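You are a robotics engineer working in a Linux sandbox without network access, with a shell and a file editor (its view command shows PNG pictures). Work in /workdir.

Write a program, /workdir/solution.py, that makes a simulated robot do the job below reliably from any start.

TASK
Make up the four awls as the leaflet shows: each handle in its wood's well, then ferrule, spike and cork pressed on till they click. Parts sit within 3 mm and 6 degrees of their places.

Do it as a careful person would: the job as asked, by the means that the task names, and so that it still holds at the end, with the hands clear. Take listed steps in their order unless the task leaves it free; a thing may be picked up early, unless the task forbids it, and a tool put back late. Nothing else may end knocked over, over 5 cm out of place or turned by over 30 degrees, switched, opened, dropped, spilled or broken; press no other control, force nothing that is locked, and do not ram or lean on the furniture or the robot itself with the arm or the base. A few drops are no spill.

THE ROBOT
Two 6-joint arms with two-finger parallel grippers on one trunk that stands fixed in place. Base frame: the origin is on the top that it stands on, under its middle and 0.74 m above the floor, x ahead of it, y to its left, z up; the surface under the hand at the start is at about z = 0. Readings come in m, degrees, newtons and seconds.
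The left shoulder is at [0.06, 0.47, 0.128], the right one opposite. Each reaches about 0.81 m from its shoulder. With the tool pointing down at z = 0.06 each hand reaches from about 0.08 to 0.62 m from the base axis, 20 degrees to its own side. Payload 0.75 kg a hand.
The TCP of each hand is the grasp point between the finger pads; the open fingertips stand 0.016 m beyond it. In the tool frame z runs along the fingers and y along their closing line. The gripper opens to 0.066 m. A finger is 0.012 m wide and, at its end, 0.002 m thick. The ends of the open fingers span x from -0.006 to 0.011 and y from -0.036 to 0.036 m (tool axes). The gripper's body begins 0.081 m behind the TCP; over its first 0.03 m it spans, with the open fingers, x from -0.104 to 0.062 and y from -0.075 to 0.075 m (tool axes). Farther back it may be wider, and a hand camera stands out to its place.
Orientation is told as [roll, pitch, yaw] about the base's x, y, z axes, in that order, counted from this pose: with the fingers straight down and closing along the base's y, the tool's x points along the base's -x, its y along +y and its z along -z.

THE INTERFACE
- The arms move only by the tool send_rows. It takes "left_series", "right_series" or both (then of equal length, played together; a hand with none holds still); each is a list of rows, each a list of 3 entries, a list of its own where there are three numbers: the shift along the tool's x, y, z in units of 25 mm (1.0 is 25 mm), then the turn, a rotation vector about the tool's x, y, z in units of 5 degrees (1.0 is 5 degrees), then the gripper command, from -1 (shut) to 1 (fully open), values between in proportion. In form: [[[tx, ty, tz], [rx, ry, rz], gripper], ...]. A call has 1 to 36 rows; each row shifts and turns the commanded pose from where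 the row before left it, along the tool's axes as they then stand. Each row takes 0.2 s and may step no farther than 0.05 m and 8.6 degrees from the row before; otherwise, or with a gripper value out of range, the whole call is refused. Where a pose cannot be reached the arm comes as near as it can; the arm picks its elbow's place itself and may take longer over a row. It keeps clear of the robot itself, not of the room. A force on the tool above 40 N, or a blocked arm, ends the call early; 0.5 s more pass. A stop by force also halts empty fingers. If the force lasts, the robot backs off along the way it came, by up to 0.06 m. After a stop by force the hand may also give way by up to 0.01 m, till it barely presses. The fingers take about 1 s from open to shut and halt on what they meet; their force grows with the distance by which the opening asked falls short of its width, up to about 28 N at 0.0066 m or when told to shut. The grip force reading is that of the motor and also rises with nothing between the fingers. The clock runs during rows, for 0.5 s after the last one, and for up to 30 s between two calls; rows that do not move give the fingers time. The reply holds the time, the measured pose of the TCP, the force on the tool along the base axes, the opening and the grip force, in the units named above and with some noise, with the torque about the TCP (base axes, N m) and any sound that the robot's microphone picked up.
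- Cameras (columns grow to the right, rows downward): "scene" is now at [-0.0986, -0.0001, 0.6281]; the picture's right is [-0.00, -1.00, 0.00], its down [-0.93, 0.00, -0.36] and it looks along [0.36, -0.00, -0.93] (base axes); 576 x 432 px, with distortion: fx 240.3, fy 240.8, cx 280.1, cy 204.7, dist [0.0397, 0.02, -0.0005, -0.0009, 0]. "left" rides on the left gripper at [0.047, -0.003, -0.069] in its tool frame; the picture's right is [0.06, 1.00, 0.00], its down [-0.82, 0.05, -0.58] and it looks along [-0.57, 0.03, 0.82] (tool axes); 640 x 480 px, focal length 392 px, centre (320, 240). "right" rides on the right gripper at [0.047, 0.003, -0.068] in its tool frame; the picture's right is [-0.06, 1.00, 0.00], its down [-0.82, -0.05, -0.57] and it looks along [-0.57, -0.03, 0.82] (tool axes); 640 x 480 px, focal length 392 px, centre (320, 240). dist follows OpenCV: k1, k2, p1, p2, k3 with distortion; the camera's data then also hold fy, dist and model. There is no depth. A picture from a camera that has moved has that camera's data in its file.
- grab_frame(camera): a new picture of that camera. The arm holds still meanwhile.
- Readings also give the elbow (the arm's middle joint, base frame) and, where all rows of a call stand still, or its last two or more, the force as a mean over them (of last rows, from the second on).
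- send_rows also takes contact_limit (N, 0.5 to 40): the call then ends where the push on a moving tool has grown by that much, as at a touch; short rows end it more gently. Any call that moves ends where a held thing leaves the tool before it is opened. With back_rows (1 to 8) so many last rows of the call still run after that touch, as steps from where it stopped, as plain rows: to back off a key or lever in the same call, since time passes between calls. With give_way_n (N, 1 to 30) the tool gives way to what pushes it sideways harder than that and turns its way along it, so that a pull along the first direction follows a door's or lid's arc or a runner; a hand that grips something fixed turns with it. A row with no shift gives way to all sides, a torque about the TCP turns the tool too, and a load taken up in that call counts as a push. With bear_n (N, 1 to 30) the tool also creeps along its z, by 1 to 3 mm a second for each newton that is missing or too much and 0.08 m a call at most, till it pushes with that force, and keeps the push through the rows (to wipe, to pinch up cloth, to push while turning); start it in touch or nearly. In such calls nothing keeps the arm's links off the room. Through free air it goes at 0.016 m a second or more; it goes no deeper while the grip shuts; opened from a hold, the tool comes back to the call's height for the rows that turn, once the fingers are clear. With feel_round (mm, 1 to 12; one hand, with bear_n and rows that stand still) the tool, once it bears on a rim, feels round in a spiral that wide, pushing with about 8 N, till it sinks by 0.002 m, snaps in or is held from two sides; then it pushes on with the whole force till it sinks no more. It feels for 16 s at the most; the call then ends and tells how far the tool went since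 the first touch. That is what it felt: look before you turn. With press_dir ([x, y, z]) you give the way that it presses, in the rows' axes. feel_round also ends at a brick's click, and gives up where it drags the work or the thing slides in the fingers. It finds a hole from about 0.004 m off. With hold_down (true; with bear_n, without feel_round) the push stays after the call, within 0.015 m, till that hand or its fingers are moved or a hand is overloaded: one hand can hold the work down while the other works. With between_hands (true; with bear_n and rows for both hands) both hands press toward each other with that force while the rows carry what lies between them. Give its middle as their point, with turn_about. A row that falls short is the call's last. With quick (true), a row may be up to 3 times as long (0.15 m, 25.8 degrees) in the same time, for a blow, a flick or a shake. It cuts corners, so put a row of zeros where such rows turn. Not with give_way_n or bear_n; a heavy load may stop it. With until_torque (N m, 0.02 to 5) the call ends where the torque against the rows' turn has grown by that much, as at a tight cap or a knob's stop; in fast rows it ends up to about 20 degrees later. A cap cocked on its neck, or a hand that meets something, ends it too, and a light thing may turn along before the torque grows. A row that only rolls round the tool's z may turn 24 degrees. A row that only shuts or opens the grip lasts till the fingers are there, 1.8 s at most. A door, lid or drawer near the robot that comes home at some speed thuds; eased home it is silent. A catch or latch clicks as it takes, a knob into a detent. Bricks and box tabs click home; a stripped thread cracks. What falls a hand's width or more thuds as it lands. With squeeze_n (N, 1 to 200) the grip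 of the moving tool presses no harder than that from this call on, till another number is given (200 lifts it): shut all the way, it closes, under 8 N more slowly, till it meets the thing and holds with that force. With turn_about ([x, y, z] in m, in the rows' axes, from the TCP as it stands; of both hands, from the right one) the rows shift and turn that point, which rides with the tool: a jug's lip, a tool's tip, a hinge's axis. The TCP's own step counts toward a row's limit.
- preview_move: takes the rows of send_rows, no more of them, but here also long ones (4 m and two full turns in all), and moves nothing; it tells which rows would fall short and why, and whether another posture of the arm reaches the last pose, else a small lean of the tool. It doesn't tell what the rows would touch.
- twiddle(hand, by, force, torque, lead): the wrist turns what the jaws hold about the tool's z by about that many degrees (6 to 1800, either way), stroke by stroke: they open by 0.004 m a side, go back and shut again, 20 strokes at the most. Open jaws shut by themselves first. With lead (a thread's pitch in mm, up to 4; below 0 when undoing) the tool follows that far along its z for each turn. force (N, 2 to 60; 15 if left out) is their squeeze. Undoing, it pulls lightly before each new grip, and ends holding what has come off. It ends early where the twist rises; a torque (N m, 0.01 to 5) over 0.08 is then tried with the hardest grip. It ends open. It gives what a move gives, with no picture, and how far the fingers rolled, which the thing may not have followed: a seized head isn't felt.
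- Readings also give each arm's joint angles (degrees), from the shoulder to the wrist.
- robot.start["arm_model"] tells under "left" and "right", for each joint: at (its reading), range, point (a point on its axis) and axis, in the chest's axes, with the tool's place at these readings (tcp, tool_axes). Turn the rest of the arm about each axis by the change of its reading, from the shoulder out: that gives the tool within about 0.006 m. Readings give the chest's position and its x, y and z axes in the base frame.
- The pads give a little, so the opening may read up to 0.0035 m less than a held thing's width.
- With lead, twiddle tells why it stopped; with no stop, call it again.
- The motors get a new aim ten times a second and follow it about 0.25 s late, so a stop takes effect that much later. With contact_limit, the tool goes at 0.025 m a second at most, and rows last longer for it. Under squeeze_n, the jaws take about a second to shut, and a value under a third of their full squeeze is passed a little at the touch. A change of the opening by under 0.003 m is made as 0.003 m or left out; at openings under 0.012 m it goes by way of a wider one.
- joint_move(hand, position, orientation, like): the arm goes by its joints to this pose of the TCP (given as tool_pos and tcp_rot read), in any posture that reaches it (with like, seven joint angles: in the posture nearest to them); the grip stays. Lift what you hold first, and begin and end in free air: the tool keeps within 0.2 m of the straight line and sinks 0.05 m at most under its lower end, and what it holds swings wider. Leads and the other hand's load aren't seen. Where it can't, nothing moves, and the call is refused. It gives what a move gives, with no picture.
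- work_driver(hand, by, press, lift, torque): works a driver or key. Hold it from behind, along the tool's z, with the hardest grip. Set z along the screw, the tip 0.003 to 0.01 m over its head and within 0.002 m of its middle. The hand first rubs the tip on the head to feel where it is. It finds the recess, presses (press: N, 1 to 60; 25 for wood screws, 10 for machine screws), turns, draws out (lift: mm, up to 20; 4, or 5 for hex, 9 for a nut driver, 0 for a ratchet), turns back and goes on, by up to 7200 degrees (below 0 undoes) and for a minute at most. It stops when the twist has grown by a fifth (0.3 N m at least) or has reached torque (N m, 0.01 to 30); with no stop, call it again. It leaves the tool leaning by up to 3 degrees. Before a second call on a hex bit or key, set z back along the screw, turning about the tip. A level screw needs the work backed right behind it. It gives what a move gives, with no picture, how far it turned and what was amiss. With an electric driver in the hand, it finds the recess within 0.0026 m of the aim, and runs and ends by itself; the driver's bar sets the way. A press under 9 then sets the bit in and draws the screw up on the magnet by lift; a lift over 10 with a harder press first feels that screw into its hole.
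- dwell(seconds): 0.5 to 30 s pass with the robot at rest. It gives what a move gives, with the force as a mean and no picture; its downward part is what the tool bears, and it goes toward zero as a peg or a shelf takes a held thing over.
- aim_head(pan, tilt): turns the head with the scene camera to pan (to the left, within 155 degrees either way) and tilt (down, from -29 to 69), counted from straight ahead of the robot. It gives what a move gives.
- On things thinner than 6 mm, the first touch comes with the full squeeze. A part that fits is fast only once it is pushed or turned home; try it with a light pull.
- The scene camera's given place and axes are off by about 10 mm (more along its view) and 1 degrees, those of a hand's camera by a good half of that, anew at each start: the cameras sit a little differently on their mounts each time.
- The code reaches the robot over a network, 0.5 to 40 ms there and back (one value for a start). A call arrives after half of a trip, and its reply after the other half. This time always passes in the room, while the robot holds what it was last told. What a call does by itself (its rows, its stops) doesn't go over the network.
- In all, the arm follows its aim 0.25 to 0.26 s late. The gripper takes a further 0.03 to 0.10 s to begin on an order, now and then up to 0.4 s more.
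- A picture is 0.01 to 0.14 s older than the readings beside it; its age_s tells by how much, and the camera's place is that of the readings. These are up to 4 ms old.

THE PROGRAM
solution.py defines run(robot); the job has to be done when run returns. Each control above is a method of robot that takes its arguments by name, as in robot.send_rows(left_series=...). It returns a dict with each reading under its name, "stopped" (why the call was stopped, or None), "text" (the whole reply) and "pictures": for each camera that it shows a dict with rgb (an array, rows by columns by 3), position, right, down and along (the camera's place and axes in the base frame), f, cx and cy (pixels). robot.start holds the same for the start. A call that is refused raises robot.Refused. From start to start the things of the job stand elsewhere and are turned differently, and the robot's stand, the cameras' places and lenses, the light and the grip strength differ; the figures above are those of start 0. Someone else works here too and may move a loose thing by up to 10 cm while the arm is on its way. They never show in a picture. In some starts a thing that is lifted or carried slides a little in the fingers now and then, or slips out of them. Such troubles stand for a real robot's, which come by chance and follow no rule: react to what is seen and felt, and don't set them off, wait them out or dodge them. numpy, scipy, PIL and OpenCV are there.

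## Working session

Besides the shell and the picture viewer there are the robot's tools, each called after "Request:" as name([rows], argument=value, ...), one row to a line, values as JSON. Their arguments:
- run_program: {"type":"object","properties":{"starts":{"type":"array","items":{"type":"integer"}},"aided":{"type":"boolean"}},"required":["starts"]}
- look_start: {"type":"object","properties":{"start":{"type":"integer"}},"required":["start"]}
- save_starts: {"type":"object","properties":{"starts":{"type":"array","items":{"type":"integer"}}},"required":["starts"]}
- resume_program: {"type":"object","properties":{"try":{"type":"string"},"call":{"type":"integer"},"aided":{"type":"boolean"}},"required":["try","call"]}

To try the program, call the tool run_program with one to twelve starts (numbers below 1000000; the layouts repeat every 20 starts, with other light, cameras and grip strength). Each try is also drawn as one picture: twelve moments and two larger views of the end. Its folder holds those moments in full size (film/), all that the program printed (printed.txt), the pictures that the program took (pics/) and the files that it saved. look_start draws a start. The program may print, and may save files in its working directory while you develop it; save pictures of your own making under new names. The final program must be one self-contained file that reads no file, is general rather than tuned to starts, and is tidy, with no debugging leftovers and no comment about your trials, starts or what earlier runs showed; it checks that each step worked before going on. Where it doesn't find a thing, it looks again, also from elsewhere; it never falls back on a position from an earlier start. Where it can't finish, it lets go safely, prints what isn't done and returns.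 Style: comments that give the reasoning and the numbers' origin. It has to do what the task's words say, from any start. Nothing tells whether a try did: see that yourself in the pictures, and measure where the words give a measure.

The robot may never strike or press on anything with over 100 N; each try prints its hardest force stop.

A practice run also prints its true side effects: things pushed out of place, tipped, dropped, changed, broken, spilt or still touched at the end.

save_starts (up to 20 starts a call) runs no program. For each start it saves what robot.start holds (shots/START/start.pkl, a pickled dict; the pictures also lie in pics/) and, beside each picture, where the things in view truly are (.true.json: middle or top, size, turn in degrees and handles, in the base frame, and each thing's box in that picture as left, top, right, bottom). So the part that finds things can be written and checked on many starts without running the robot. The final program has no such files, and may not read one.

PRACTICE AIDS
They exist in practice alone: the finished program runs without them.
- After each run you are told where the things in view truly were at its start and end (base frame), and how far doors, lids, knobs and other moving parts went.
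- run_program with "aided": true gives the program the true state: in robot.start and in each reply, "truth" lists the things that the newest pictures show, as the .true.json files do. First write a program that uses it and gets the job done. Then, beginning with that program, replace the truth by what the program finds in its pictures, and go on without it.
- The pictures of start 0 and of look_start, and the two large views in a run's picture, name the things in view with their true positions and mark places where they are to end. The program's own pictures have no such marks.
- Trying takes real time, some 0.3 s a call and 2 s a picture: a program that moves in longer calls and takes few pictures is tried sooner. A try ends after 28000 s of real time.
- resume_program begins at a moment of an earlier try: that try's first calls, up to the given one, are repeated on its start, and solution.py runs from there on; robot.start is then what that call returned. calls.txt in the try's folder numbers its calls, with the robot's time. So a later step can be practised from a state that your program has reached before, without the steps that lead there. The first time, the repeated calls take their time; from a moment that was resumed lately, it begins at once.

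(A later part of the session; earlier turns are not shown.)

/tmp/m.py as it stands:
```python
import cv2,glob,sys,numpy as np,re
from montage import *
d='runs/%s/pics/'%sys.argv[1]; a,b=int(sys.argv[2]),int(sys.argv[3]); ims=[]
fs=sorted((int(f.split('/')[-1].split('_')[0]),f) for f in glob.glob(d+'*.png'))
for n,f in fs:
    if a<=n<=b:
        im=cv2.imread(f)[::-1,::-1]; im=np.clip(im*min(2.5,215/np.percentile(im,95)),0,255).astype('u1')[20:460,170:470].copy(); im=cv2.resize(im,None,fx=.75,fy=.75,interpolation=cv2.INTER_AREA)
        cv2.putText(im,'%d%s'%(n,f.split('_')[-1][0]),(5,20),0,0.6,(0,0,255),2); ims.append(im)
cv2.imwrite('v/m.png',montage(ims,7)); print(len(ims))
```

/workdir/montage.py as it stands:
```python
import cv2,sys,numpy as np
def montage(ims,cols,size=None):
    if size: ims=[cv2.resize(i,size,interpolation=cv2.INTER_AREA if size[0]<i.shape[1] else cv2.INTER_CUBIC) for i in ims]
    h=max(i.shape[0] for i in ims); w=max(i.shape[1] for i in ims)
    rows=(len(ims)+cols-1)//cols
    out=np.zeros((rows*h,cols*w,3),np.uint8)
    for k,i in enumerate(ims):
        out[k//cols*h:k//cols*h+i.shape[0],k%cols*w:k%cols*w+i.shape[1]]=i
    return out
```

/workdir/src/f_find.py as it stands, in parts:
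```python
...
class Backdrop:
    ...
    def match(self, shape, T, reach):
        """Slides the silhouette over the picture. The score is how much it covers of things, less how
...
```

View /workdir/v/m.png

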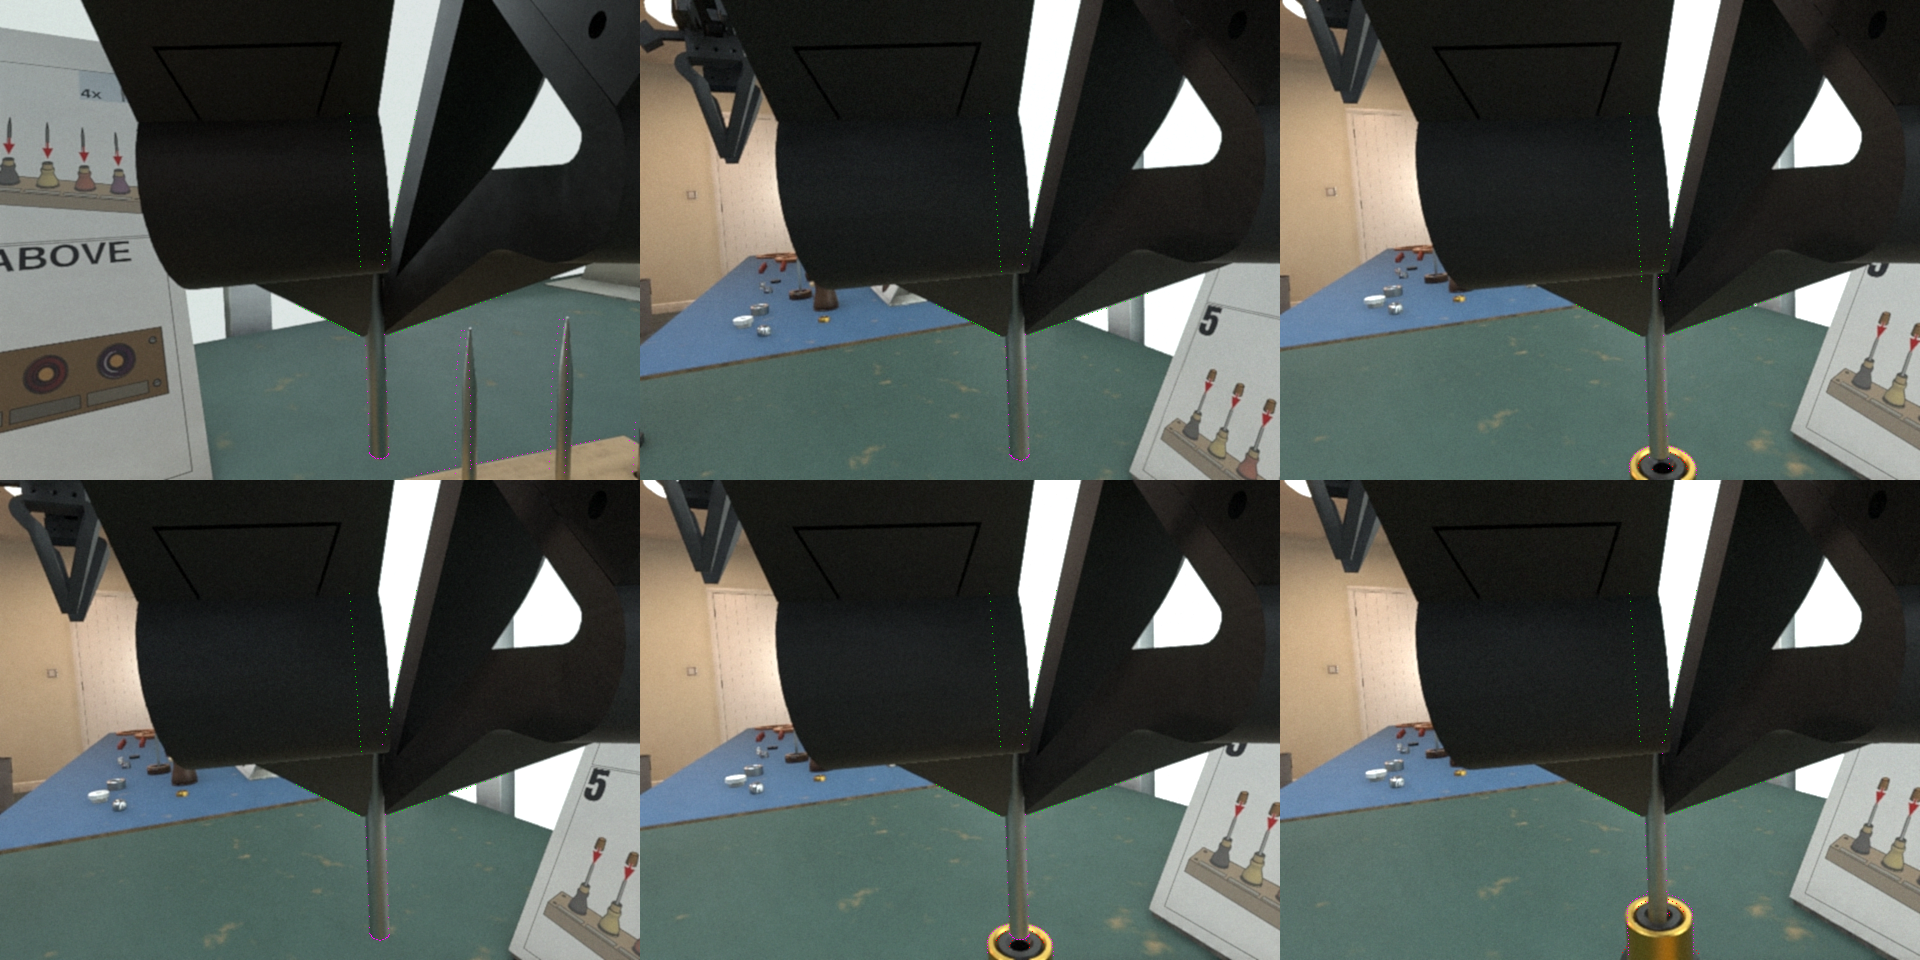

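```bash
cd /workdir && cat > /tmp/sl.py <<'E'
import glob,re,sys
for d in sorted(glob.glob('/workdir/runs/04[6-9]_start*')+glob.glob('/workdir/runs/05[0-4]_start*')):
    slant=None;kind=None
    for l in open(d+'/printed.txt'):
        m=re.match(r'\[(\d+)\] plan (\w+) \[.*\] (\w+) ([\d.]+) (-?\d+) to',l)
        if m: kind=m.group(2);slant=int(m.group(5))
        m=re.match(r'\[(\d+)\] held (\S+) \[(.*)\]',l)
        if m and kind=='spike':
            v=[float(x) for x in m.group(3).split()]
            if abs(v[2])>3.5: print(d.split('/')[-1],m.group(1),'slant',slant,m.group(2),v)
E
./py /tmp/sl.py; grep -n "HELD_SPIKE\|^SPIKE\|SPIKES = " -A2 src/c_vision.py src/f_find.py | cut -c1-190; sed -n 35,60p src/c_vision.py; sed -n 148,172p src/g_bench.py
```

```text
046_start89 433 slant 50 0.74 [0.3, -0.5, -4.4, -0.0, -0.1, -0.0]
048_start123 546 slant 0 0.82 [-0.6, -1.0, -4.8, -1.1, 0.2, 0.0]
048_start123 574 slant 0 0.80 [-0.7, -0.4, -5.0, -0.1, 0.4, -0.0]
048_start123 622 slant 0 0.76 [0.2, -0.0, -5.5, -0.2, -0.1, -0.0]
048_start123 632 slant 0 0.86 [0.1, 0.2, -4.2, 0.2, -0.1, -0.0]
048_start123 642 slant 0 0.73 [-0.9, -1.1, -6.7, -0.8, 0.6, 0.0]
048_start123 644 slant 0 0.65 [-1.6, -1.9, -8.2, -1.8, 1.5, -0.0]
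048_start123 646 slant 0 0.66 [-1.5, -1.5, -13.8, -2.0, 1.3, -0.0]
048_start123 653 slant 0 0.71 [0.1, 0.0, -6.4, -0.1, -0.2, -0.0]
048_start123 664 slant 0 0.66 [0.1, 0.1, -9.4, 0.1, -0.2, 0.0]
048_start123 684 slant 0 0.79 [0.2, -0.4, -13.3, -0.0, -0.3, 0.0]
054_start171 423 slant 50 0.78 [0.3, 0.4, -33.8, -0.3, -0.3, 0.0]
src/c_vision.py:205:SPIKE = Turned([(0, 0), (2, 0), (2.46, 0.5), (2.46, 66), (1.9, 78), (0.4, 92), (0, 92)], 10)
src/c_vision.py-206-# Between the fingers, a spike's point is near the camera and tells most, while a hole's rim can pass for its foot.
src/c_vision.py-207-# So for those views it has more edge points on its taper (one for each piece of the profile) and fewer round its foot.
src/c_vision.py:208:HELD_SPIKE = Turned([(0, 0), (2, 0), (2.46, 0.5), *np.linspace((2.46, 66), (1.9, 78), 4, endpoint=False),
src/c_vision.py-209-                     *np.linspace((1.9, 78), (0.5, 91), 12), (0.5, 92), (0, 92)], 10, finest=0.9 * MM)
src/c_vision.py-210-CORK = Turned([(0, 15), (2.7, 15), (2.7, 1.2), (3.8, 0, "sharp"), (8.1, 0, "sharp"), (8.7, 1.2), (7.5, 22.8), (6.9, 24, "sharp"),
--
src/f_find.py:87:SPIKES = Kind("spike", SPIKE, [(0, 0.2, 0), (1, 0.2, 0.2)], (100, 900), [(s, 4) for s in range(2, 92, 8)], 0, 40, 3.7, 80, 56,
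src/f_find.py-88-              [(s, 3.7) for s in range(7, 80, 17)])
src/f_find.py-89-CORKS = Kind("cork", CORK, [(0.54, 0.34, -0.24), (0.26, 0.08, 0.08)], (120, 1300), [(6, 10.5), (18, 10)], -3, 16, 14.6, 148, 133)
class Turned:
    """A part that is round about its z. The profile lists (radius, z) in mm from the middle of
    the foot outward, up and back in; a third entry marks a sharp edge that shows as a line."""

    def __init__(self, profile, trust, finest=0.4 * MM):
        self.profile, self.trust = np.array([p[:2] for p in profile]) * MM, trust
        self.sharp = [i for i, p in enumerate(profile) if len(p) > 2]
        self.radius, self.height = self.profile.max(0)
        step = np.roll(self.profile, -1, 0) - self.profile
        self.normals = unit(np.c_[step[:, 1], -step[:, 0]])
        # Edge points lie closer on a thin part's ends, and wider apart along a long flank, so that both have a say.
        self.spacing = np.clip(self.radius / 8, finest, 1.3 * MM)
        at, normal = [], []
        for i, side in enumerate(length(step)):
            if self.normals[i, 0] > 0.05:
                count = max(1, round(side / max(self.spacing, self.height / self.radius * 0.08 * MM)))
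                at += [self.profile[i] + step[i] * (k + 0.5) / count for k in range(count)]
                normal += [self.normals[i]] * count
        self.flank, self.flank_normals = np.array(at), np.array(normal)
        rings = np.array([circle([0, 0, z], r, 14)[0] for r, z in self.profile])
        self.pieces = [np.vstack(rings[i:i + 2]) for i in np.flatnonzero(self.normals[:, 0] > 0.05)]
        # The section as a picture, 0.1 mm a cell, for testing lines of sight.
        self.section = np.zeros((int(self.height * 1e4) + 4, int(self.radius * 1e4) + 4), np.uint8)
        cv2.fillPoly(self.section, [np.round(self.profile * 1e4 + [0, 1]).astype(np.int32)], 1)
        self.section = cv2.erode(self.section, np.ones((3, 3), np.uint8))

    def refit(self, body, picture, arm, expected, doubt, slack=0.0, reaches=(6, 4, 3, 2, 2), least=25):
        """Fits a body together with the parts that ride on it, if need be after sliding it by up to slack. A poor fit
        leaves it where it was. Returns the share of the outline that was found, or None if too little is in view."""
        kept, blockers = body.T, self.blockers(arm)
        views = [(picture, part) for part in [body] + [part for part in self.parts if part.parent is body]]

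        def attempt():
            qualities, covariance = fit(views, [(body, expected, doubt)], blockers, reaches)
            count, found, close = np.sum([q.count * np.array([1, q.share, q.closeness]) for q in qualities], axis=0)
            return Quality(found / max(count, 1), count, close / max(count, 1)), body.T, covariance

        quality, T, covariance = attempt()
        if slack and quality.share < 0.9 and quality.count >= (least if quality.share < 0.5 else 2 * least):
            body.T = kept
            lead = max((part for _, part in views), key=lambda part: len(picture.outline(part, blockers)[0]))
            found = picture.search(lead, blockers, slack * picture.f / length(lead.middle - picture.eye), blur=2)[1]
            body.world = shifted(body.world, (found - lead.world)[:3, 3])
            again = attempt()
            note('  slid', body.kind.name, quality.share, again[0].share)  #D
            if again[0].closeness > quality.closeness + 0.05:
                quality, T, covariance = again
        good = quality.count >= least and quality.share > 0.5
        body.T, body.covariance = (T, covariance) if good else (kept, np.linalg.inv(doubt))
        return quality.share if quality.count >= least else None
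```

```bash
cd /workdir && sed -n 286,358p src/c_vision.py; sed -n 376,426p src/c_vision.py
```

```text
            pixels = np.round((self.project(apply(T, piece))[0] - corner) * 16).astype(np.int32)
            cv2.fillConvexPoly(mask, cv2.convexHull(pixels), 1, shift=4)
        return mask

    def outline(self, body, blockers):
        """The body's edge points in view: world places, pixels, normals in the picture, the pixels
        that each moves along its normal for a shift in the world, and the colour steps."""
        T = body.world
        points, normals, steps = body.shape.outline(apply(inverse(T), self.eye))
        points, normals = apply(T, points), normals @ T[:3, :3].T
        pixels, depth = self.project(points)
        keep = self.inside(pixels) & (depth > 0.02)
        for other in blockers:
            if other is not body and keep.any():
                # An edge within 2 pixels of something nearer is as good as hidden.
                aside = normals[keep] * (2 * depth[keep, None] / self.f)
                keep[keep] = ~(other.hides(self.eye, points[keep] + aside) | other.hides(self.eye, points[keep] - aside))
        flat = (normals @ self.camera.world[:3, :3])[:, :2]
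        gain = normals * (self.f / (np.maximum(depth, 1e-3) * (np.linalg.norm(flat, axis=1) + 1e-9)))[:, None]
        return points[keep], pixels[keep], unit(flat)[keep], gain[keep], steps[keep]

    def edges(self, pixels, normals, steps, reach):
        """How far along each normal the edge lies, and its contrast against the local brightness."""
        s = np.arange(-2 * round(reach) - 5, 2 * round(reach) + 6) / 2
        line = pixels[:, None] + s[:, None] * normals[:, None]
        along = np.c_[-normals[:, 1], normals[:, 0]][:, None]
        cut = sum(self.sample(line + k * along) for k in (-1, 0, 1)) / 3
        slope = 2 * gaussian_filter1d(cut, 1.4, axis=1, order=1)
        known = steps.any(1)[:, None]
        rise = np.where(known, np.einsum("nkc,nc->nk", slope, steps), np.linalg.norm(slope, axis=2))
        contrast = rise / (gaussian_filter1d(cut.mean(2), 4, axis=1) + 20)
        peak = (rise[:, 4:-4] >= rise[:, 3:-5]) & (rise[:, 4:-4] > rise[:, 5:-3])
        # Beyond a clear contrast, nearness counts for more than strength.
        merit = np.where(peak, np.tanh(contrast[:, 4:-4] / 0.12), 0) * np.exp(-0.5 * (s[4:-4] / (0.8 * reach)) ** 2)
        k, i = merit.argmax(1) + 4, np.arange(len(pixels))
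        a, b, c = rise[i, k - 1], rise[i, k], rise[i, k + 1]
        offset = s[k] + 0.5 * np.clip(0.5 * (a - c) / np.minimum(a - 2 * b + c, -1e-6), -1, 1)
        return offset, np.where(merit.max(1) > 0, contrast[i, k], 0)

    def gradients(self, blur):
        smooth = np.log(cv2.GaussianBlur(self.rgb, (0, 0), blur) + 20)
        return np.stack([cv2.Sobel(smooth, cv2.CV_32F, *d) / 8 for d in ((1, 0), (0, 1))], 2) * blur

    def search(self, body, blockers, reach, variants=(None,), blur=1.5):
        """Slides the body's outline over the picture, for each of some poses of it. Returns the
        best score (0 to 1) and the world pose that goes with it."""
        field, kept, best = self.gradients(blur), body.T, (-1.0, body.world)
        stride = max(1, int(blur))
        grid = np.arange(-(int(reach) // stride), int(reach) // stride + 1) * stride
        shifts = np.stack(np.meshgrid(grid, grid), -1).reshape(-1, 2)
        for variant in variants:
            if variant is not None:
                body.world = variant
            points, pixels, normals, _, steps = self.outline(body, blockers)
            if len(points) >= 12:
                pick = np.linspace(0, len(points) - 1, min(len(points), 120)).astype(int)
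                at = np.clip(np.round(pixels[pick]).astype(int) + shifts[:, None], 0, self.size - 1)
                slope = field[at[..., 1], at[..., 0]]
                nx, ny = normals[pick].T[:, :, None].astype(np.float32)
                across = slope[..., 0, :] * nx + slope[..., 1, :] * ny
                if steps.any():
                    rise = (across * steps[pick].astype(np.float32)).sum(2)
                else:
                    lengthwise = slope[..., 1, :] * nx - slope[..., 0, :] * ny
                    rise = np.linalg.norm(across, axis=2) - np.linalg.norm(lengthwise, axis=2)
                score = np.tanh(rise / 0.08).mean(1) * (1 - 0.15 * (shifts ** 2).sum(1) / (reach ** 2 + 1))
                if score.max() > best[0]:
                    middle, depth = self.project(points.mean(0))
                    moved = (self.rays(middle + shifts[score.argmax()]) - self.rays(middle)) * depth
                    best = score.max(), shifted(body.world, moved)
            body.T = kept
        return best

# Of an outline's points in view: the share that lie on an edge, their number, and how exactly they lie there (0 to 1).
Quality = namedtuple("Quality", "share count closeness")


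def fit(views, free, blockers, reaches=(6, 4, 3, 2, 2)):
    """Moves bodies until their outlines lie on the edges in the pictures.

    views: (picture, body) pairs. free: (body, expected world pose, inverse covariance) for each
    body that may move, hands included. Returns the quality of each view, and the covariance of all the twists."""
    bodies = [body for body, _, _ in free]
    expected = [T if body.parent is None else inverse(body.parent.world) @ T for body, T, _ in free]
    size = 6 * len(free)
    swell = np.zeros(len(views))  # blur and gloss make an outline look a little fat or thin
    for reach in reaches:
        prior = np.diag(np.r_[np.zeros(size), np.full(len(views), 1 / 0.3 ** 2)])
        pull = np.r_[np.zeros(size), -swell]
        for k, (body, _, info) in enumerate(free):
            prior[6 * k:6 * k + 6, 6 * k:6 * k + 6] = info
            goal = expected[k] if body.parent is None else body.parent.world @ expected[k]
            pull[6 * k:6 * k + 6] = twist_to(body.world, goal)
        rows, misses, weights, quality = [np.zeros((0, len(pull)))], [[]], [[]], []
        for v, (picture, body) in enumerate(views):
            points, pixels, normals, gain, steps = picture.outline(body, blockers)
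            if len(points) < 6:
                quality.append(Quality(0.0, 0, 0.0))
                continue
            miss, contrast = picture.edges(pixels + swell[v] * normals, normals, steps, reach)
            J = np.zeros((len(points), len(pull)))
            J[:, size + v] = 1
            for k, mover in enumerate(bodies):
                sign = int(body.rides_on(mover)) - int(picture.camera.rides_on(mover))
                if sign:
                    J[:, 6 * k:6 * k + 6] = sign * np.c_[gain, np.cross(points - mover.world[:3, 3], gain)]
            found = (contrast > 0.025) & (np.abs(miss) < 1.0)
            quality.append(Quality(found.mean(), len(found), (found * np.exp(-(miss / 0.7) ** 2)).mean()))
            rows.append(J)
            misses.append(miss)
            # Neighbouring points err alike, so a view counts as a limited number of 0.35 pixel each.
            weights.append(np.clip((contrast - 0.015) / 0.05, 0, 1) * min(1, body.shape.trust / len(points)) / 0.35 ** 2)
        J, miss, weight = np.vstack(rows), np.concatenate(misses), np.concatenate(weights)
        step = np.zeros(len(pull))
        for width in reach * np.array([1.0, 0.6, 0.4, 0.25, 0.25]):
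            w = weight / (1 + ((miss - J @ step) / width) ** 2) ** 2
            normal = prior + J.T @ (J * w[:, None])
            step = np.linalg.solve(normal, prior @ pull + J.T @ (w * miss))
        moved = [nudged(body.world, step[6 * k:6 * k + 6]) for k, body in enumerate(bodies)]
        moved = [T if body.parent is None else inverse(body.parent.world) @ T for body, T in zip(bodies, moved)]
        for body, T in zip(bodies, moved):
            body.T = T
        swell += step[size:]
    return quality, np.linalg.inv(normal)[:size, :size]
```

```bash
cd /workdir && sed -n 425,432p runs/053_start171/calls.txt | cut -c1-220; ls runs/053_start171/pics | grep png | awk -F_ '$1>=395 && $1<=640' | sort -n | tr '\n' ' ' | sed 's/_right.png/r/g; s/_left.png/l/g'; cat mkres.sh e13.py
```

```text
425 730.7 s grab_frame
426 734.2 s send_rows
427 734.2 s grab_frame
428 736.5 s send_rows
429 738.6 s send_rows
430 740.8 s send_rows
431 742.1 s send_rows
432 743.4 s send_rows
397l 400l 402l 406l 414l 417l 419l 436l 440r 442r 449r 452r 454r 456r 460r 469r 473l 475l 485l 490r 492r 497r 500r 502r 508r 516r 522r 524r 526r 528r 533r 546r 548r 555r 557r 559r 561r 567r 569r 575r 587r 589r 593r 595r 598r 602r 604r 608r 610r 612r 614r 619r 621r 629r 631r 633r 635r #!/bin/bash
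# mkres.sh RUN CALL driver
cd /workdir && ./py - <<P
import pickle,base64,zlib
ck=pickle.load(open('runs/$1/checks.pkl','rb'))
open('/tmp/state.py','w').write('import zlib\nSTATE=zlib.decompress(base64.b64decode(%r))\nCALL=$2\n'%base64.b64encode(zlib.compress(ck[$2])).decode())
P
cat src/[a-i]_*.py devhook.py /tmp/state.py $3 > solution.py && python -m py_compile solution.py && ls -la solution.py
VARIANT = 'pinch'
def run(robot):
    def body(job):
        cork = [p for p in job.bench.of_kind(CORKS) if p.seated and not p.clicked][0]
        spot = cork.middle
        try:
            if VARIANT == 'pinch':
                arm, T = job.planner.choose_pinch(cork)
                note('pinch', arm.side, np.degrees(angle_between(T[:3, 2], -UP)))
                T = job.approach(arm, cork, T, CORKS.opening)
                arm.set_opening(0)
                arm.press(apply(arm.hand.T, PAD), 30, 7 * MM)
                job.leave(arm, cork)
            else:
                job.press(cork)
        finally:
            for n, (name, kw, rep) in job.robot.log.items():
                c = [t for t in rep.get('truth') or [] if 'cork' in t['name'] and length(t['centre'] - spot) < 0.02]
                if c and name != 'grab_frame': print('T', n, c[0]['centre'], c[0]['tilt'], rep.get('heard'), rep.get('left_opening'), rep.get('right_opening'))
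    dev_run(robot, body, STATE, CALL)
```

```bash
cd /workdir && ./py /tmp/m.py 053_start171 395 612
```

```text
50
```

View /workdir/v/m.png

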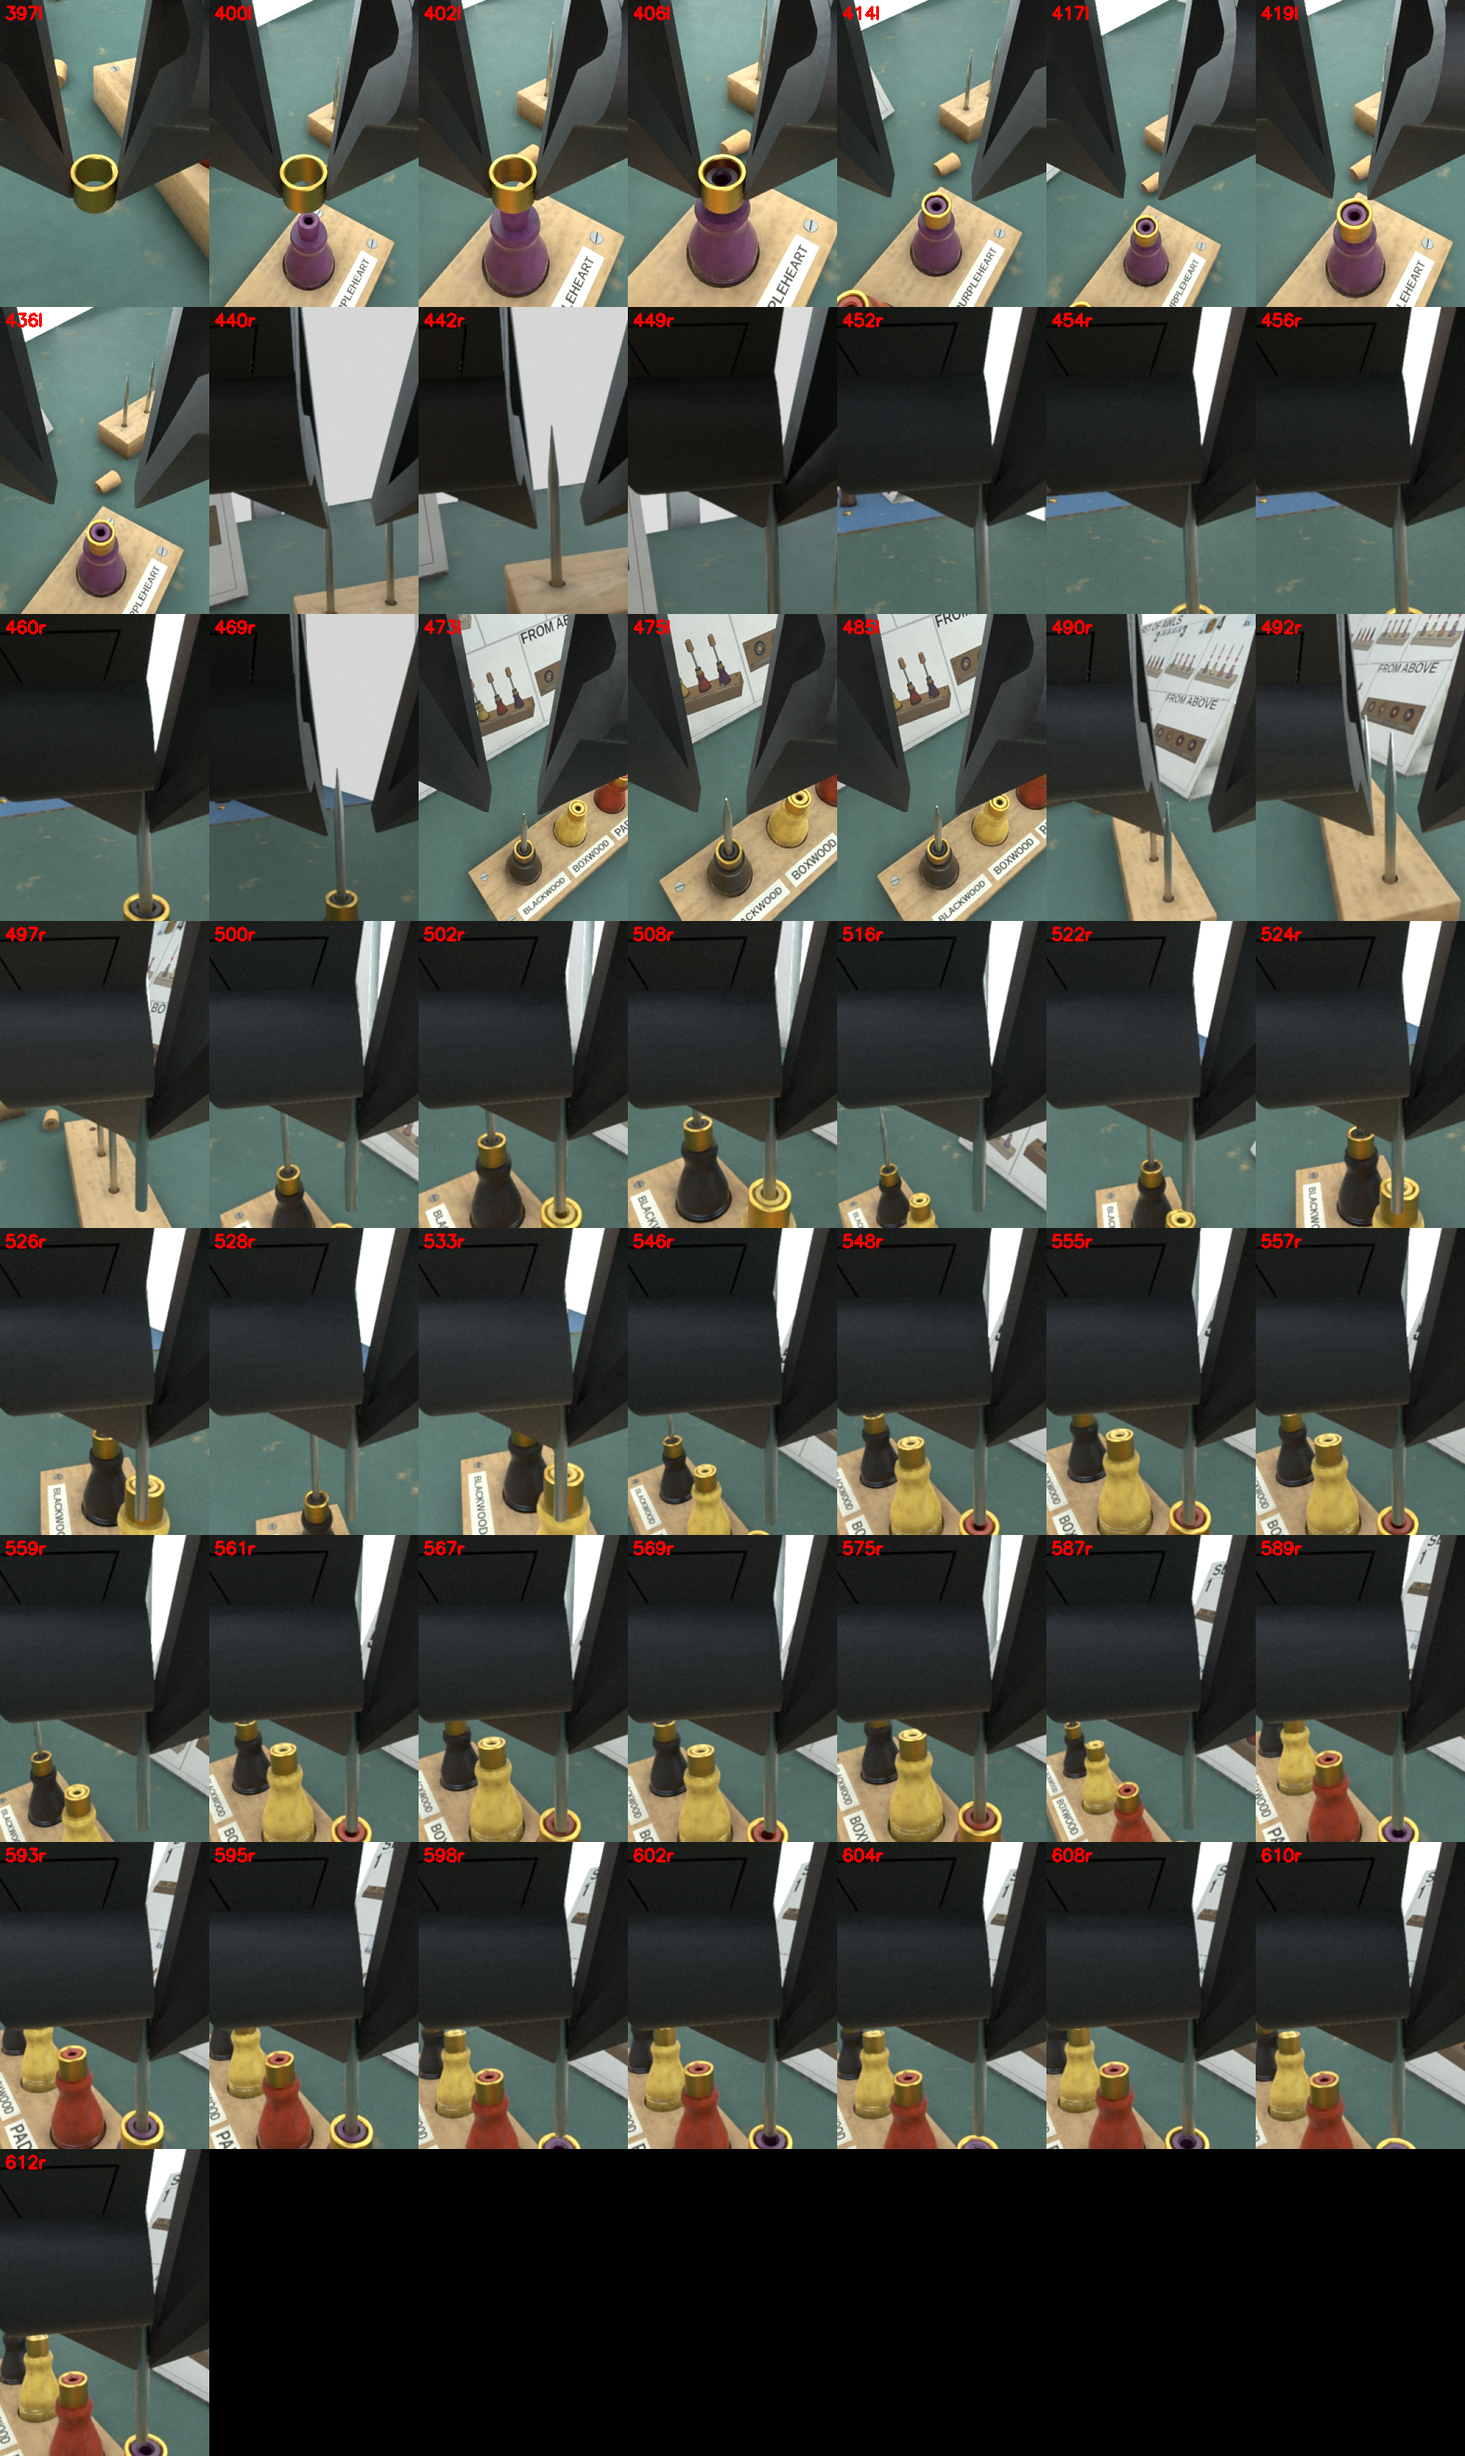

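```bash
cd /workdir && cat t_holdN.py; echo ------; cat t_hold8.py; echo -----; cat devhook.py | head -120; ls -la holds*.pkl
```

```text
from dev import *
import os
def note(*a): pass
out=[]
for d in sorted(glob.glob('/workdir/runs/049_start*')+glob.glob('/workdir/runs/05[02]_start*'))[int(sys.argv[1])::2]:
    if not os.path.exists(d+'/log.pkl'): continue
    try:
        ck=pickle.load(open(d+'/checks.pkl','rb')); log=getlog(d); was=False; F=frames(log)
        for k in sorted(ck):
            class Start: start={}
            r=Logged(Start,n=k); job=thaw(ck[k],r)
            arms=[a for a in job.bench.arms if a.held and a.held.kind is SPIKES and not a.held.makeshift]
            if arms and not was:
                arm=arms[0]; part=arm.held; side=arm.side
                op=lambda n: log[max(j for j in log if j<=n and side+'_opening' in log[j][2])][2][side+'_opening']
                a=k
                while a>min(log) and 0.002<op(a-1)<0.005: a-=1
                b=k
                while b<max(log) and 0.002<op(b+1)<0.005: b+=1
                hold=part.hold; pics=[]
                for n in [n for n in F if a<=n<=b and log[n][1]['camera']==side]:
                    arm,pic=shot(job,log,n)
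                    truth=[t for t in log[n][2].get('truth') or [] if 'steel' in t['name']]
                    truth=min(truth,key=lambda t:length(t['centre']-part.middle),default=None)
                    bl=[(b_.shape is BLOCK and 'BLOCK' or b_.shape is HANDLE and 'HANDLE' or 'FERRULE',b_.world) for b_ in job.bench.parts if b_.shape in (BLOCK,HANDLE,FERRULE)]
                    s=dict(log[n][2]['pictures'][side]); s['rgb']=cv2.imencode('.jpg',pic.rgb.astype('u1'),[1,98,cv2.IMWRITE_JPEG_SAMPLING_FACTOR,cv2.IMWRITE_JPEG_SAMPLING_FACTOR_444])[1].tobytes()
                    pics.append(dict(n=n,shot=s,hand=arm.hand.T,cam=arm.camera.T,opening=arm.opening,blockers=bl,truth=truth))
                out.append(dict(run=d[14:],hold=hold,pics=pics))
            was=bool(arms)
    except Exception as e: print(d,repr(e))
pickle.dump(out,open('holdsN%s.pkl'%sys.argv[1],'wb')); print(len(out),sum(len(h['pics']) for h in out))
------
import pickle,numpy as np,sys,glob
np.set_printoptions(precision=1,suppress=True,linewidth=200)
Z={f[7:-4]:pickle.load(open(f,'rb')) for f in sorted(glob.glob('/tmp/Z_*.pkl'))}
names=pickle.load(open('/tmp/names.pkl','rb'))
n=len(names); ODD={7,12,17,33,143,159,258,34}
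ref={}
for i in range(n):
    X=np.vstack([Z[k][0][i][:4] for k in Z])
    if len(X): ref[i]=np.median(X,0)
def lat(r,i):
    d=r[:,1:4]-ref[i][1:4]; a=ref[i][4:7]/np.linalg.norm(ref[i][4:7]); al=d@a
    return np.linalg.norm(d-al[:,None]*a,axis=1),al
for k,(R,S) in Z.items():
    sel=[i for i in ref if i not in ODD and len(R[i])>=4]
    L=[lat(R[i][2:],i)[0] for i in sel]; A=np.concatenate([np.abs(lat(R[i][2:],i)[1]) for i in sel]); z=np.abs(np.concatenate([R[i][2:,7] for i in sel])); z=z[np.isfinite(z)]
    D=np.concatenate(L)
    print(k,len(sel),len(D),'lat 50/90/97/99',np.percentile(D,[50,90,97,99]),'>1.2:',(D>1.2).sum(),'>2:',(D>2).sum(),'along>2.5',(A>2.5).sum(),'zerr>2.5',(z>2.5).sum(),'of',len(z))
    print('   bad',[(i,round(l.max(),1)) for i,l in zip(sel,L) if l.max()>1.6])
    out=[]
    for s,rows in S.items():
        E=np.array([[x[0] for x in lat(r[-1:],i)] for i,r in zip(range(0,n,7),rows) if i in sel])
        out.append('%s lat>1.2 %d along>2.5 %d'%(s,(E[:,0]>1.2).sum(),(np.abs(E[:,1])>2.5).sum()))
    print('   slides of',len(E),out)
    print('   odd z',[(i,np.round(R[i][:6,7]).tolist()) for i in sorted(ODD) if np.isfinite(R[i][:6,7]).any()])
for i in map(int,sys.argv[1:]):
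    for k in Z: print(i,names[i],k,'lat',lat(Z[k][0][i],i)[0][:12],'sh',(100*Z[k][0][i][:6,0]).round())
-----


# ======== development only ========
import pickle, time, sys, os, traceback, io, base64
np.set_printoptions(precision=1, suppress=True, linewidth=190, floatmode='fixed')
TW = np.array([1e3, 1e3, 1e3, 57.3, 57.3, 57.3])
DEV = {}
def note(*a):
    r = DEV.get('robot')
    print('[%d]' % r.n if r else '', *[('%.2f' % x if isinstance(x, (float, np.floating)) else x) for x in a], flush=True)
def draw(pic, bodies, blockers, gain=None):
    im = np.clip(pic.rgb[:, :, ::-1] * (gain or min(2.5, 215 / np.percentile(pic.rgb, 95))), 0, 255).astype('u1')
    for b in bodies:
        col = (0, 0, 255) if isinstance(b, Part) and b.kind is HANDLES else (255, 0, 255) if isinstance(b, Part) else (0, 255, 0)
        px = np.round(pic.outline(b, blockers)[1]).astype(int); im[px[:, 1], px[:, 0]] = col
    return im[::-1, ::-1].copy()
def _names(): return {k: v for k, v in globals().items() if isinstance(v, (type, Kind, Turned, Compound)) and k[0] != '_' and k[0].isupper() and k != 'Rotation'}
def freeze(o):
    ids = {id(v): k for k, v in _names().items()}
    class P(pickle.Pickler):
        def persistent_id(self, x): return 'robot' if isinstance(x, Logged) else ids.get(id(x))
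    f = io.BytesIO(); P(f).dump(o); return f.getvalue()
def thaw(data, robot):
    class U(pickle.Unpickler):
        def persistent_load(self, k): return robot if k == 'robot' else globals()[k]
    return U(io.BytesIO(data)).load()
class Abort(BaseException): pass
class Logged:
    """Logs every call; replays a log when there is no real robot."""
    def __init__(self, robot, replay=None, n=0):
        self.real, self.replay, self.n = robot, replay, n
        self.log = {}; self.start = self.last = robot.start if robot else replay[n][2]; self.Refused = getattr(robot, 'Refused', KeyError); self.spent = 0
        self.log[n] = ('start', {}, {k: v for k, v in self.start.items()}); self.checks = {}; self.truth = []; self.pending = None; self.job = None; self.stop_at = None; DEV['robot'] = self
    def flush(self):
        if self.pending and self.job and self.real:
            n, arm, pic = self.pending; b = self.job.bench
            cv2.imwrite('o%04d.png' % n, draw(pic, [arm.hand, b.rack] + b.parts, b.blockers(arm)), [cv2.IMWRITE_PNG_COMPRESSION, 1])
            for t in self.truth if self.checks else []:
                k = [k for k in STEPS if k.name in t['name']]; key = (t['name'], *np.round(t['centre'], 2))
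                if k and key not in DEV.setdefault('odd', []) and min([length(p.middle - t['centre']) for p in b.of_kind(k[0])], default=1) > 0.022:
                    DEV['odd'].append(key); note('TRUTH unmodelled', t['name'], np.array(t['centre']) * 1e3, t['tilt'])
        self.pending = None
    def check(self):
        self.checks[self.n] = freeze(self.job)
    def __getattr__(self, name):
        def call(**kw):
            self.flush(); n = self.n + 1
            if self.real is None:
                if n not in self.replay or self.replay[n][0] != name or n == self.stop_at: raise Abort(n, name)
                rep = self.replay[n][2]
                for s in rep.get('pictures', {}).values():
                    if isinstance(s['rgb'], bytes): s['rgb'] = cv2.imdecode(np.frombuffer(s['rgb'], 'u1'), 1)
            else:
                t = time.time()
                try: rep = getattr(self.real, name)(**kw)
                except self.Refused as e:
                    note('REFUSED', name, e); raise
                self.spent += time.time() - t
                small = dict(rep); small['pictures'] = {k: dict(s, rgb=cv2.imencode('.png', s['rgb'])[1].tobytes()) for k, s in (rep.get('pictures') or {}).items()} if name == 'grab_frame' else {}
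                self.log[n] = (name, kw, small)
            self.n = n
            if name != 'grab_frame': self.last = rep
            elif rep.get('truth'): self.truth = rep['truth']
            if rep.get('stopped') or rep.get('heard'): note('!!', rep.get('stopped'), rep.get('heard'))
            return rep
        return call
_picture, _advance, _recover = Arm.picture, Job.advance, Job.recover
def _pic(self):
    p = _picture(self); self.robot.pending = (self.robot.n, self, p); DEV['pic'] = p; DEV['arm'] = self; return p
def _adv(self, kind, early=False):
    self.robot.check(); return _advance(self, kind, early)
def _rec(self):
    DEV['setbacks'] = DEV.get('setbacks', 0) + 1
    if DEV['setbacks'] > DEV.get('most', 20): raise Abort('too many setbacks')
    return _recover(self)
Arm.picture, Job.advance, Job.recover = _pic, _adv, _rec
def dev_run(robot, body, state=None, n=0):
    robot = Logged(robot, n=n); t0 = time.time(); c0 = time.process_time()
    job = robot.job = thaw(state, robot) if state else Job(robot)
    try: body(job)
    except (Exception, Abort): traceback.print_exc(file=sys.stdout)
    finally:
        robot.flush(); robot.check(); pickle.dump(robot.checks, open('checks.pkl', 'wb')); pickle.dump(robot.log, open('log.pkl', 'wb'))
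        print('spent %.0f of %.0f s, cpu %.0f, calls %d, t %.0f' % (robot.spent, time.time() - t0, time.process_time() - c0, robot.n, robot.last['t'])); print(' ' * 2700)
-rw-r--r-- 1 agent agent  90646616 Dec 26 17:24 holds0.pkl
-rw-r--r-- 1 agent agent 104966169 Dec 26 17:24 holds1.pkl
-rw-r--r-- 1 agent agent  40937204 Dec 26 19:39 holdsN0.pkl
-rw-r--r-- 1 agent agent  44804435 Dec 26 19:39 holdsN1.pkl
```

```bash
cd /workdir && cat t_hold7.py; cat dev.py | head -60
```

```text
from t_hold2 import *
H+=sorted(pickle.load(open('holdsN0.pkl','rb'))+pickle.load(open('holdsN1.pkl','rb')),key=lambda h:(h['run'],h['pics'][0]['n'] if h['pics'] else 0))
def make(swing=0.8*DEG,swings=range(-4,5),sinks=range(-24,37,3),local=False,trigger=0.7,margin=0.1,lenient=-0.05,adopt=0.8):
    def see_held(self, arm, picture):
        part, axes = arm.held, arm.hand.T[:3, :3]; part.shape=HELD_SPIKE
        pad, part.T = apply(arm.hand.T, PAD), part.hold
        held = part.world
        doubt = spread([0.7, 0.4, 0.9], [0.6, 0.7, 0.6], axes, pad - held[:3, 3])
        if local: part.world = picture.search(part, self.blockers(arm), local, blur=2)[1]
        share = self.refit(part, picture, arm, held, doubt, 2.5 * MM, (7,4,3,2,2))
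        if share is not None and (share < trigger or length(part.world[:3, 3] - held[:3, 3]) > 2.5 * MM):
            first, part.T = part.T, part.hold
            down = -held[:3, 2]
            guesses = [pose(pad + down * sunk * MM, turn(axes[:, 1] * swing * k)) @ pose(-pad) @ held for sunk in sinks for k in swings]
            part.world = picture.search(part, self.blockers(arm), 12, guesses, blur=2)[1]
            slides = np.array([np.r_[10 * MM * down, 0, 0, 0], swing * np.r_[np.cross(axes[:, 1], held[:3, 3] - pad), axes[:, 1]]])
            again = self.refit(part, picture, arm, held, np.linalg.inv(np.linalg.inv(doubt) + slides.T @ slides)) or 0
            share, part.T = (again, part.T) if again > (share + lenient if share >= trigger else share + margin) else (share, first)
            if share > adopt: part.hold = part.T
        return share
    return see_held
V=dict(cur=make(),noswing=make(swing=0,swings=(0,),sinks=np.arange(-24,37,1.0)),half=make(swing=0.4*DEG,swings=(-3,0,3),sinks=np.arange(-24,37,1.5)),
       q3=make(swing=0.4*DEG),q2=make(swing=0.4*DEG,sinks=range(-24,37,2)),halflocal=make(swing=0.4*DEG,swings=(-3,0,3),sinks=np.arange(-24,37,1.5),local=7),s5=make(swing=0.5*DEG,swings=range(-4,5,2),sinks=np.arange(-24,37,2)),local=make(local=7),m5=make(margin=0.05,adopt=0.75))
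def run1(f,h,slide=None):
    part=Part(SPIKES,h['hold']); part.hold=h['hold']; rows=[]
    for k,p in enumerate(h['pics'][:3] if slide else h['pics']):
        if slide and k==slide[1]: part.hold=part.hold@pose(slide[0]*MM*UP)
        b,arm,pic=setup(p,part); share=f(b,arm,pic); t=p['truth']
        z=(part.world[2,3]-t['foot_top_z'][0])/MM if t and length(part.middle-t['centre'])<0.03 and t['tilt']<30 else np.nan
        rows.append([share or 0,*part.T[:3,3]/MM,*part.T[:3,2],z,*pic.project(part.world[:3,3])[0]])
    return np.array(rows).reshape(-1,10)
if __name__=='__main__':
    for k in sys.argv[1:]:
        t=time.time(); R=[run1(V[k],h) for h in H]
        S={s:[run1(V[k],h,s) for h in H[::7]] for s in ((3,1),(6,1),(10,1),(6,2))}
        pickle.dump((R,S),open('/tmp/Z_%s.pkl'%k,'wb')); print(k,time.time()-t,flush=True)
import pickle, glob, json, sys, time
from montage import *
exec(''.join(open(f).read() for f in sorted(glob.glob('/workdir/src/[a-y]_*.py'))))
exec(open('/workdir/devhook.py').read())
np.set_printoptions(precision=2, suppress=True, linewidth=190, floatmode='fixed')
TW=np.array([1e3,1e3,1e3,57.3,57.3,57.3])
def overlay(pic,bodies,blockers,crop=None,zoom=1,gain=1.0,flip=True):
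    im=np.clip(pic.rgb[:,:,::-1]*gain,0,255).astype('u1'); o=np.zeros(2)
    if crop is not None:
        (u,v),h=crop; u=int(np.clip(u,h,pic.size[0]-h)); v=int(np.clip(v,h,pic.size[1]-h)); im=im[v-h:v+h,u-h:u+h]; o=np.array([u-h,v-h])
    im=cv2.resize(im,None,fx=zoom,fy=zoom,interpolation=cv2.INTER_CUBIC)
    for b,col in zip(bodies,[(0,0,255),(0,255,0),(255,0,255),(255,255,0),(0,255,255)]*9):
        for u in pic.outline(b,blockers)[1]: cv2.circle(im,tuple(int(round(a)) for a in (u-o+.5)*zoom-.5),1 if zoom>2 else 0,col,-1)
    return im[::-1,::-1].copy() if flip else im
def logpic(e):
    hand=Body(finger_shape(e['opening']),e['hand']); cam=Body(None,e['cam'],hand); return Picture(e['shot'],cam),hand
def section(pic,T,half,z0,z1,res=8,gain=1.0):
    z=T[:3,2]; x=unit(np.cross(z,pic.eye-T[:3,3]))
    u,v=np.meshgrid(np.arange(-half*res,half*res+1)/res,np.arange(z1*res,z0*res-1,-1)/res)
    P=T[:3,3]+u[...,None]*MM*x+v[...,None]*MM*z; px=pic.project(P)[0].astype('f4')
    return np.clip(cv2.remap(pic.rgb,px[...,0],px[...,1],cv2.INTER_CUBIC)[:,:,::-1]*gain,0,255).astype('u1')
def hcat(ims):
    h=max(i.shape[0] for i in ims); return np.hstack([np.pad(i,((0,h-i.shape[0]),(0,4),(0,0))) for i in ims])
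def sets():
    return {int(f.split('start')[1].split('/')[0]):pickle.load(open(f,'rb')) for f in sorted(glob.glob('/workdir/runs/02[01]*/pics.pkl'))}
KN={k.name:k for k in (HANDLES,FERRULES,SPIKES,CORKS,HOLDER)}
def rundir(d): return d if '/' in d else '/workdir/runs/'+d
def load(d,n=None,log=False):
    """job at the last checkpoint at or before call n; with log, it can replay on"""
    d=rundir(d); ck=pickle.load(open(d+'/checks.pkl','rb')); k=max(x for x in ck if n is None or x<=n)
    class Start: start={}
    r=Logged(None,pickle.load(open(d+'/log.pkl','rb')),k) if log else Logged(Start,n=k)
    job=r.job=thaw(ck[k],r); return job
def replay(d,n):
    """the job just after it has dealt with call n"""
    job=load(d,n,True); job.robot.stop_at=n+1; DEV['most']=99
    try: job.work()
    except Abort as e: print('stopped',e)
    return job
def shot(job,log,n):
    """puts the job's arm in the state of picture n of a log, and returns arm and picture"""
    name,kw,rep=log[n]; arm=job.bench.arms[kw['camera']=='right']
    for a in job.bench.arms: a.take(log[max(k for k in log if k<n and 'left_opening' in log[k][2])][2]); a.correct(None)
    class R:
        pending=None; 
        def grab_frame(self,camera):
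            r=dict(rep); r['pictures']={k:dict(s,rgb=cv2.imdecode(np.frombuffer(s['rgb'],'u1'),1) if isinstance(s['rgb'],bytes) else s['rgb']) for k,s in rep['pictures'].items()}; return r
    R.n=n; old=arm.robot; arm.robot=R(); pic=arm.picture(); arm.robot=old
    job.bench.calibration.update(arm,pic,job.bench.blockers(arm)); return arm,pic
def getlog(d): return pickle.load(open(rundir(d)+'/log.pkl','rb'))
def frames(log,first=0): return [n for n in log if n>=first and log[n][0]=='grab_frame' and log[n][1]['camera']!='scene']
Bench.missed=set(); Part.wedged=False; Bench.labels=property(lambda s: Body(LABELS,np.eye(4),s.rack), lambda s,v: None)
Bench.leaflet_fits=[]; Planner.margin=0; Part.shifts=0; Part.makeshift=False
```

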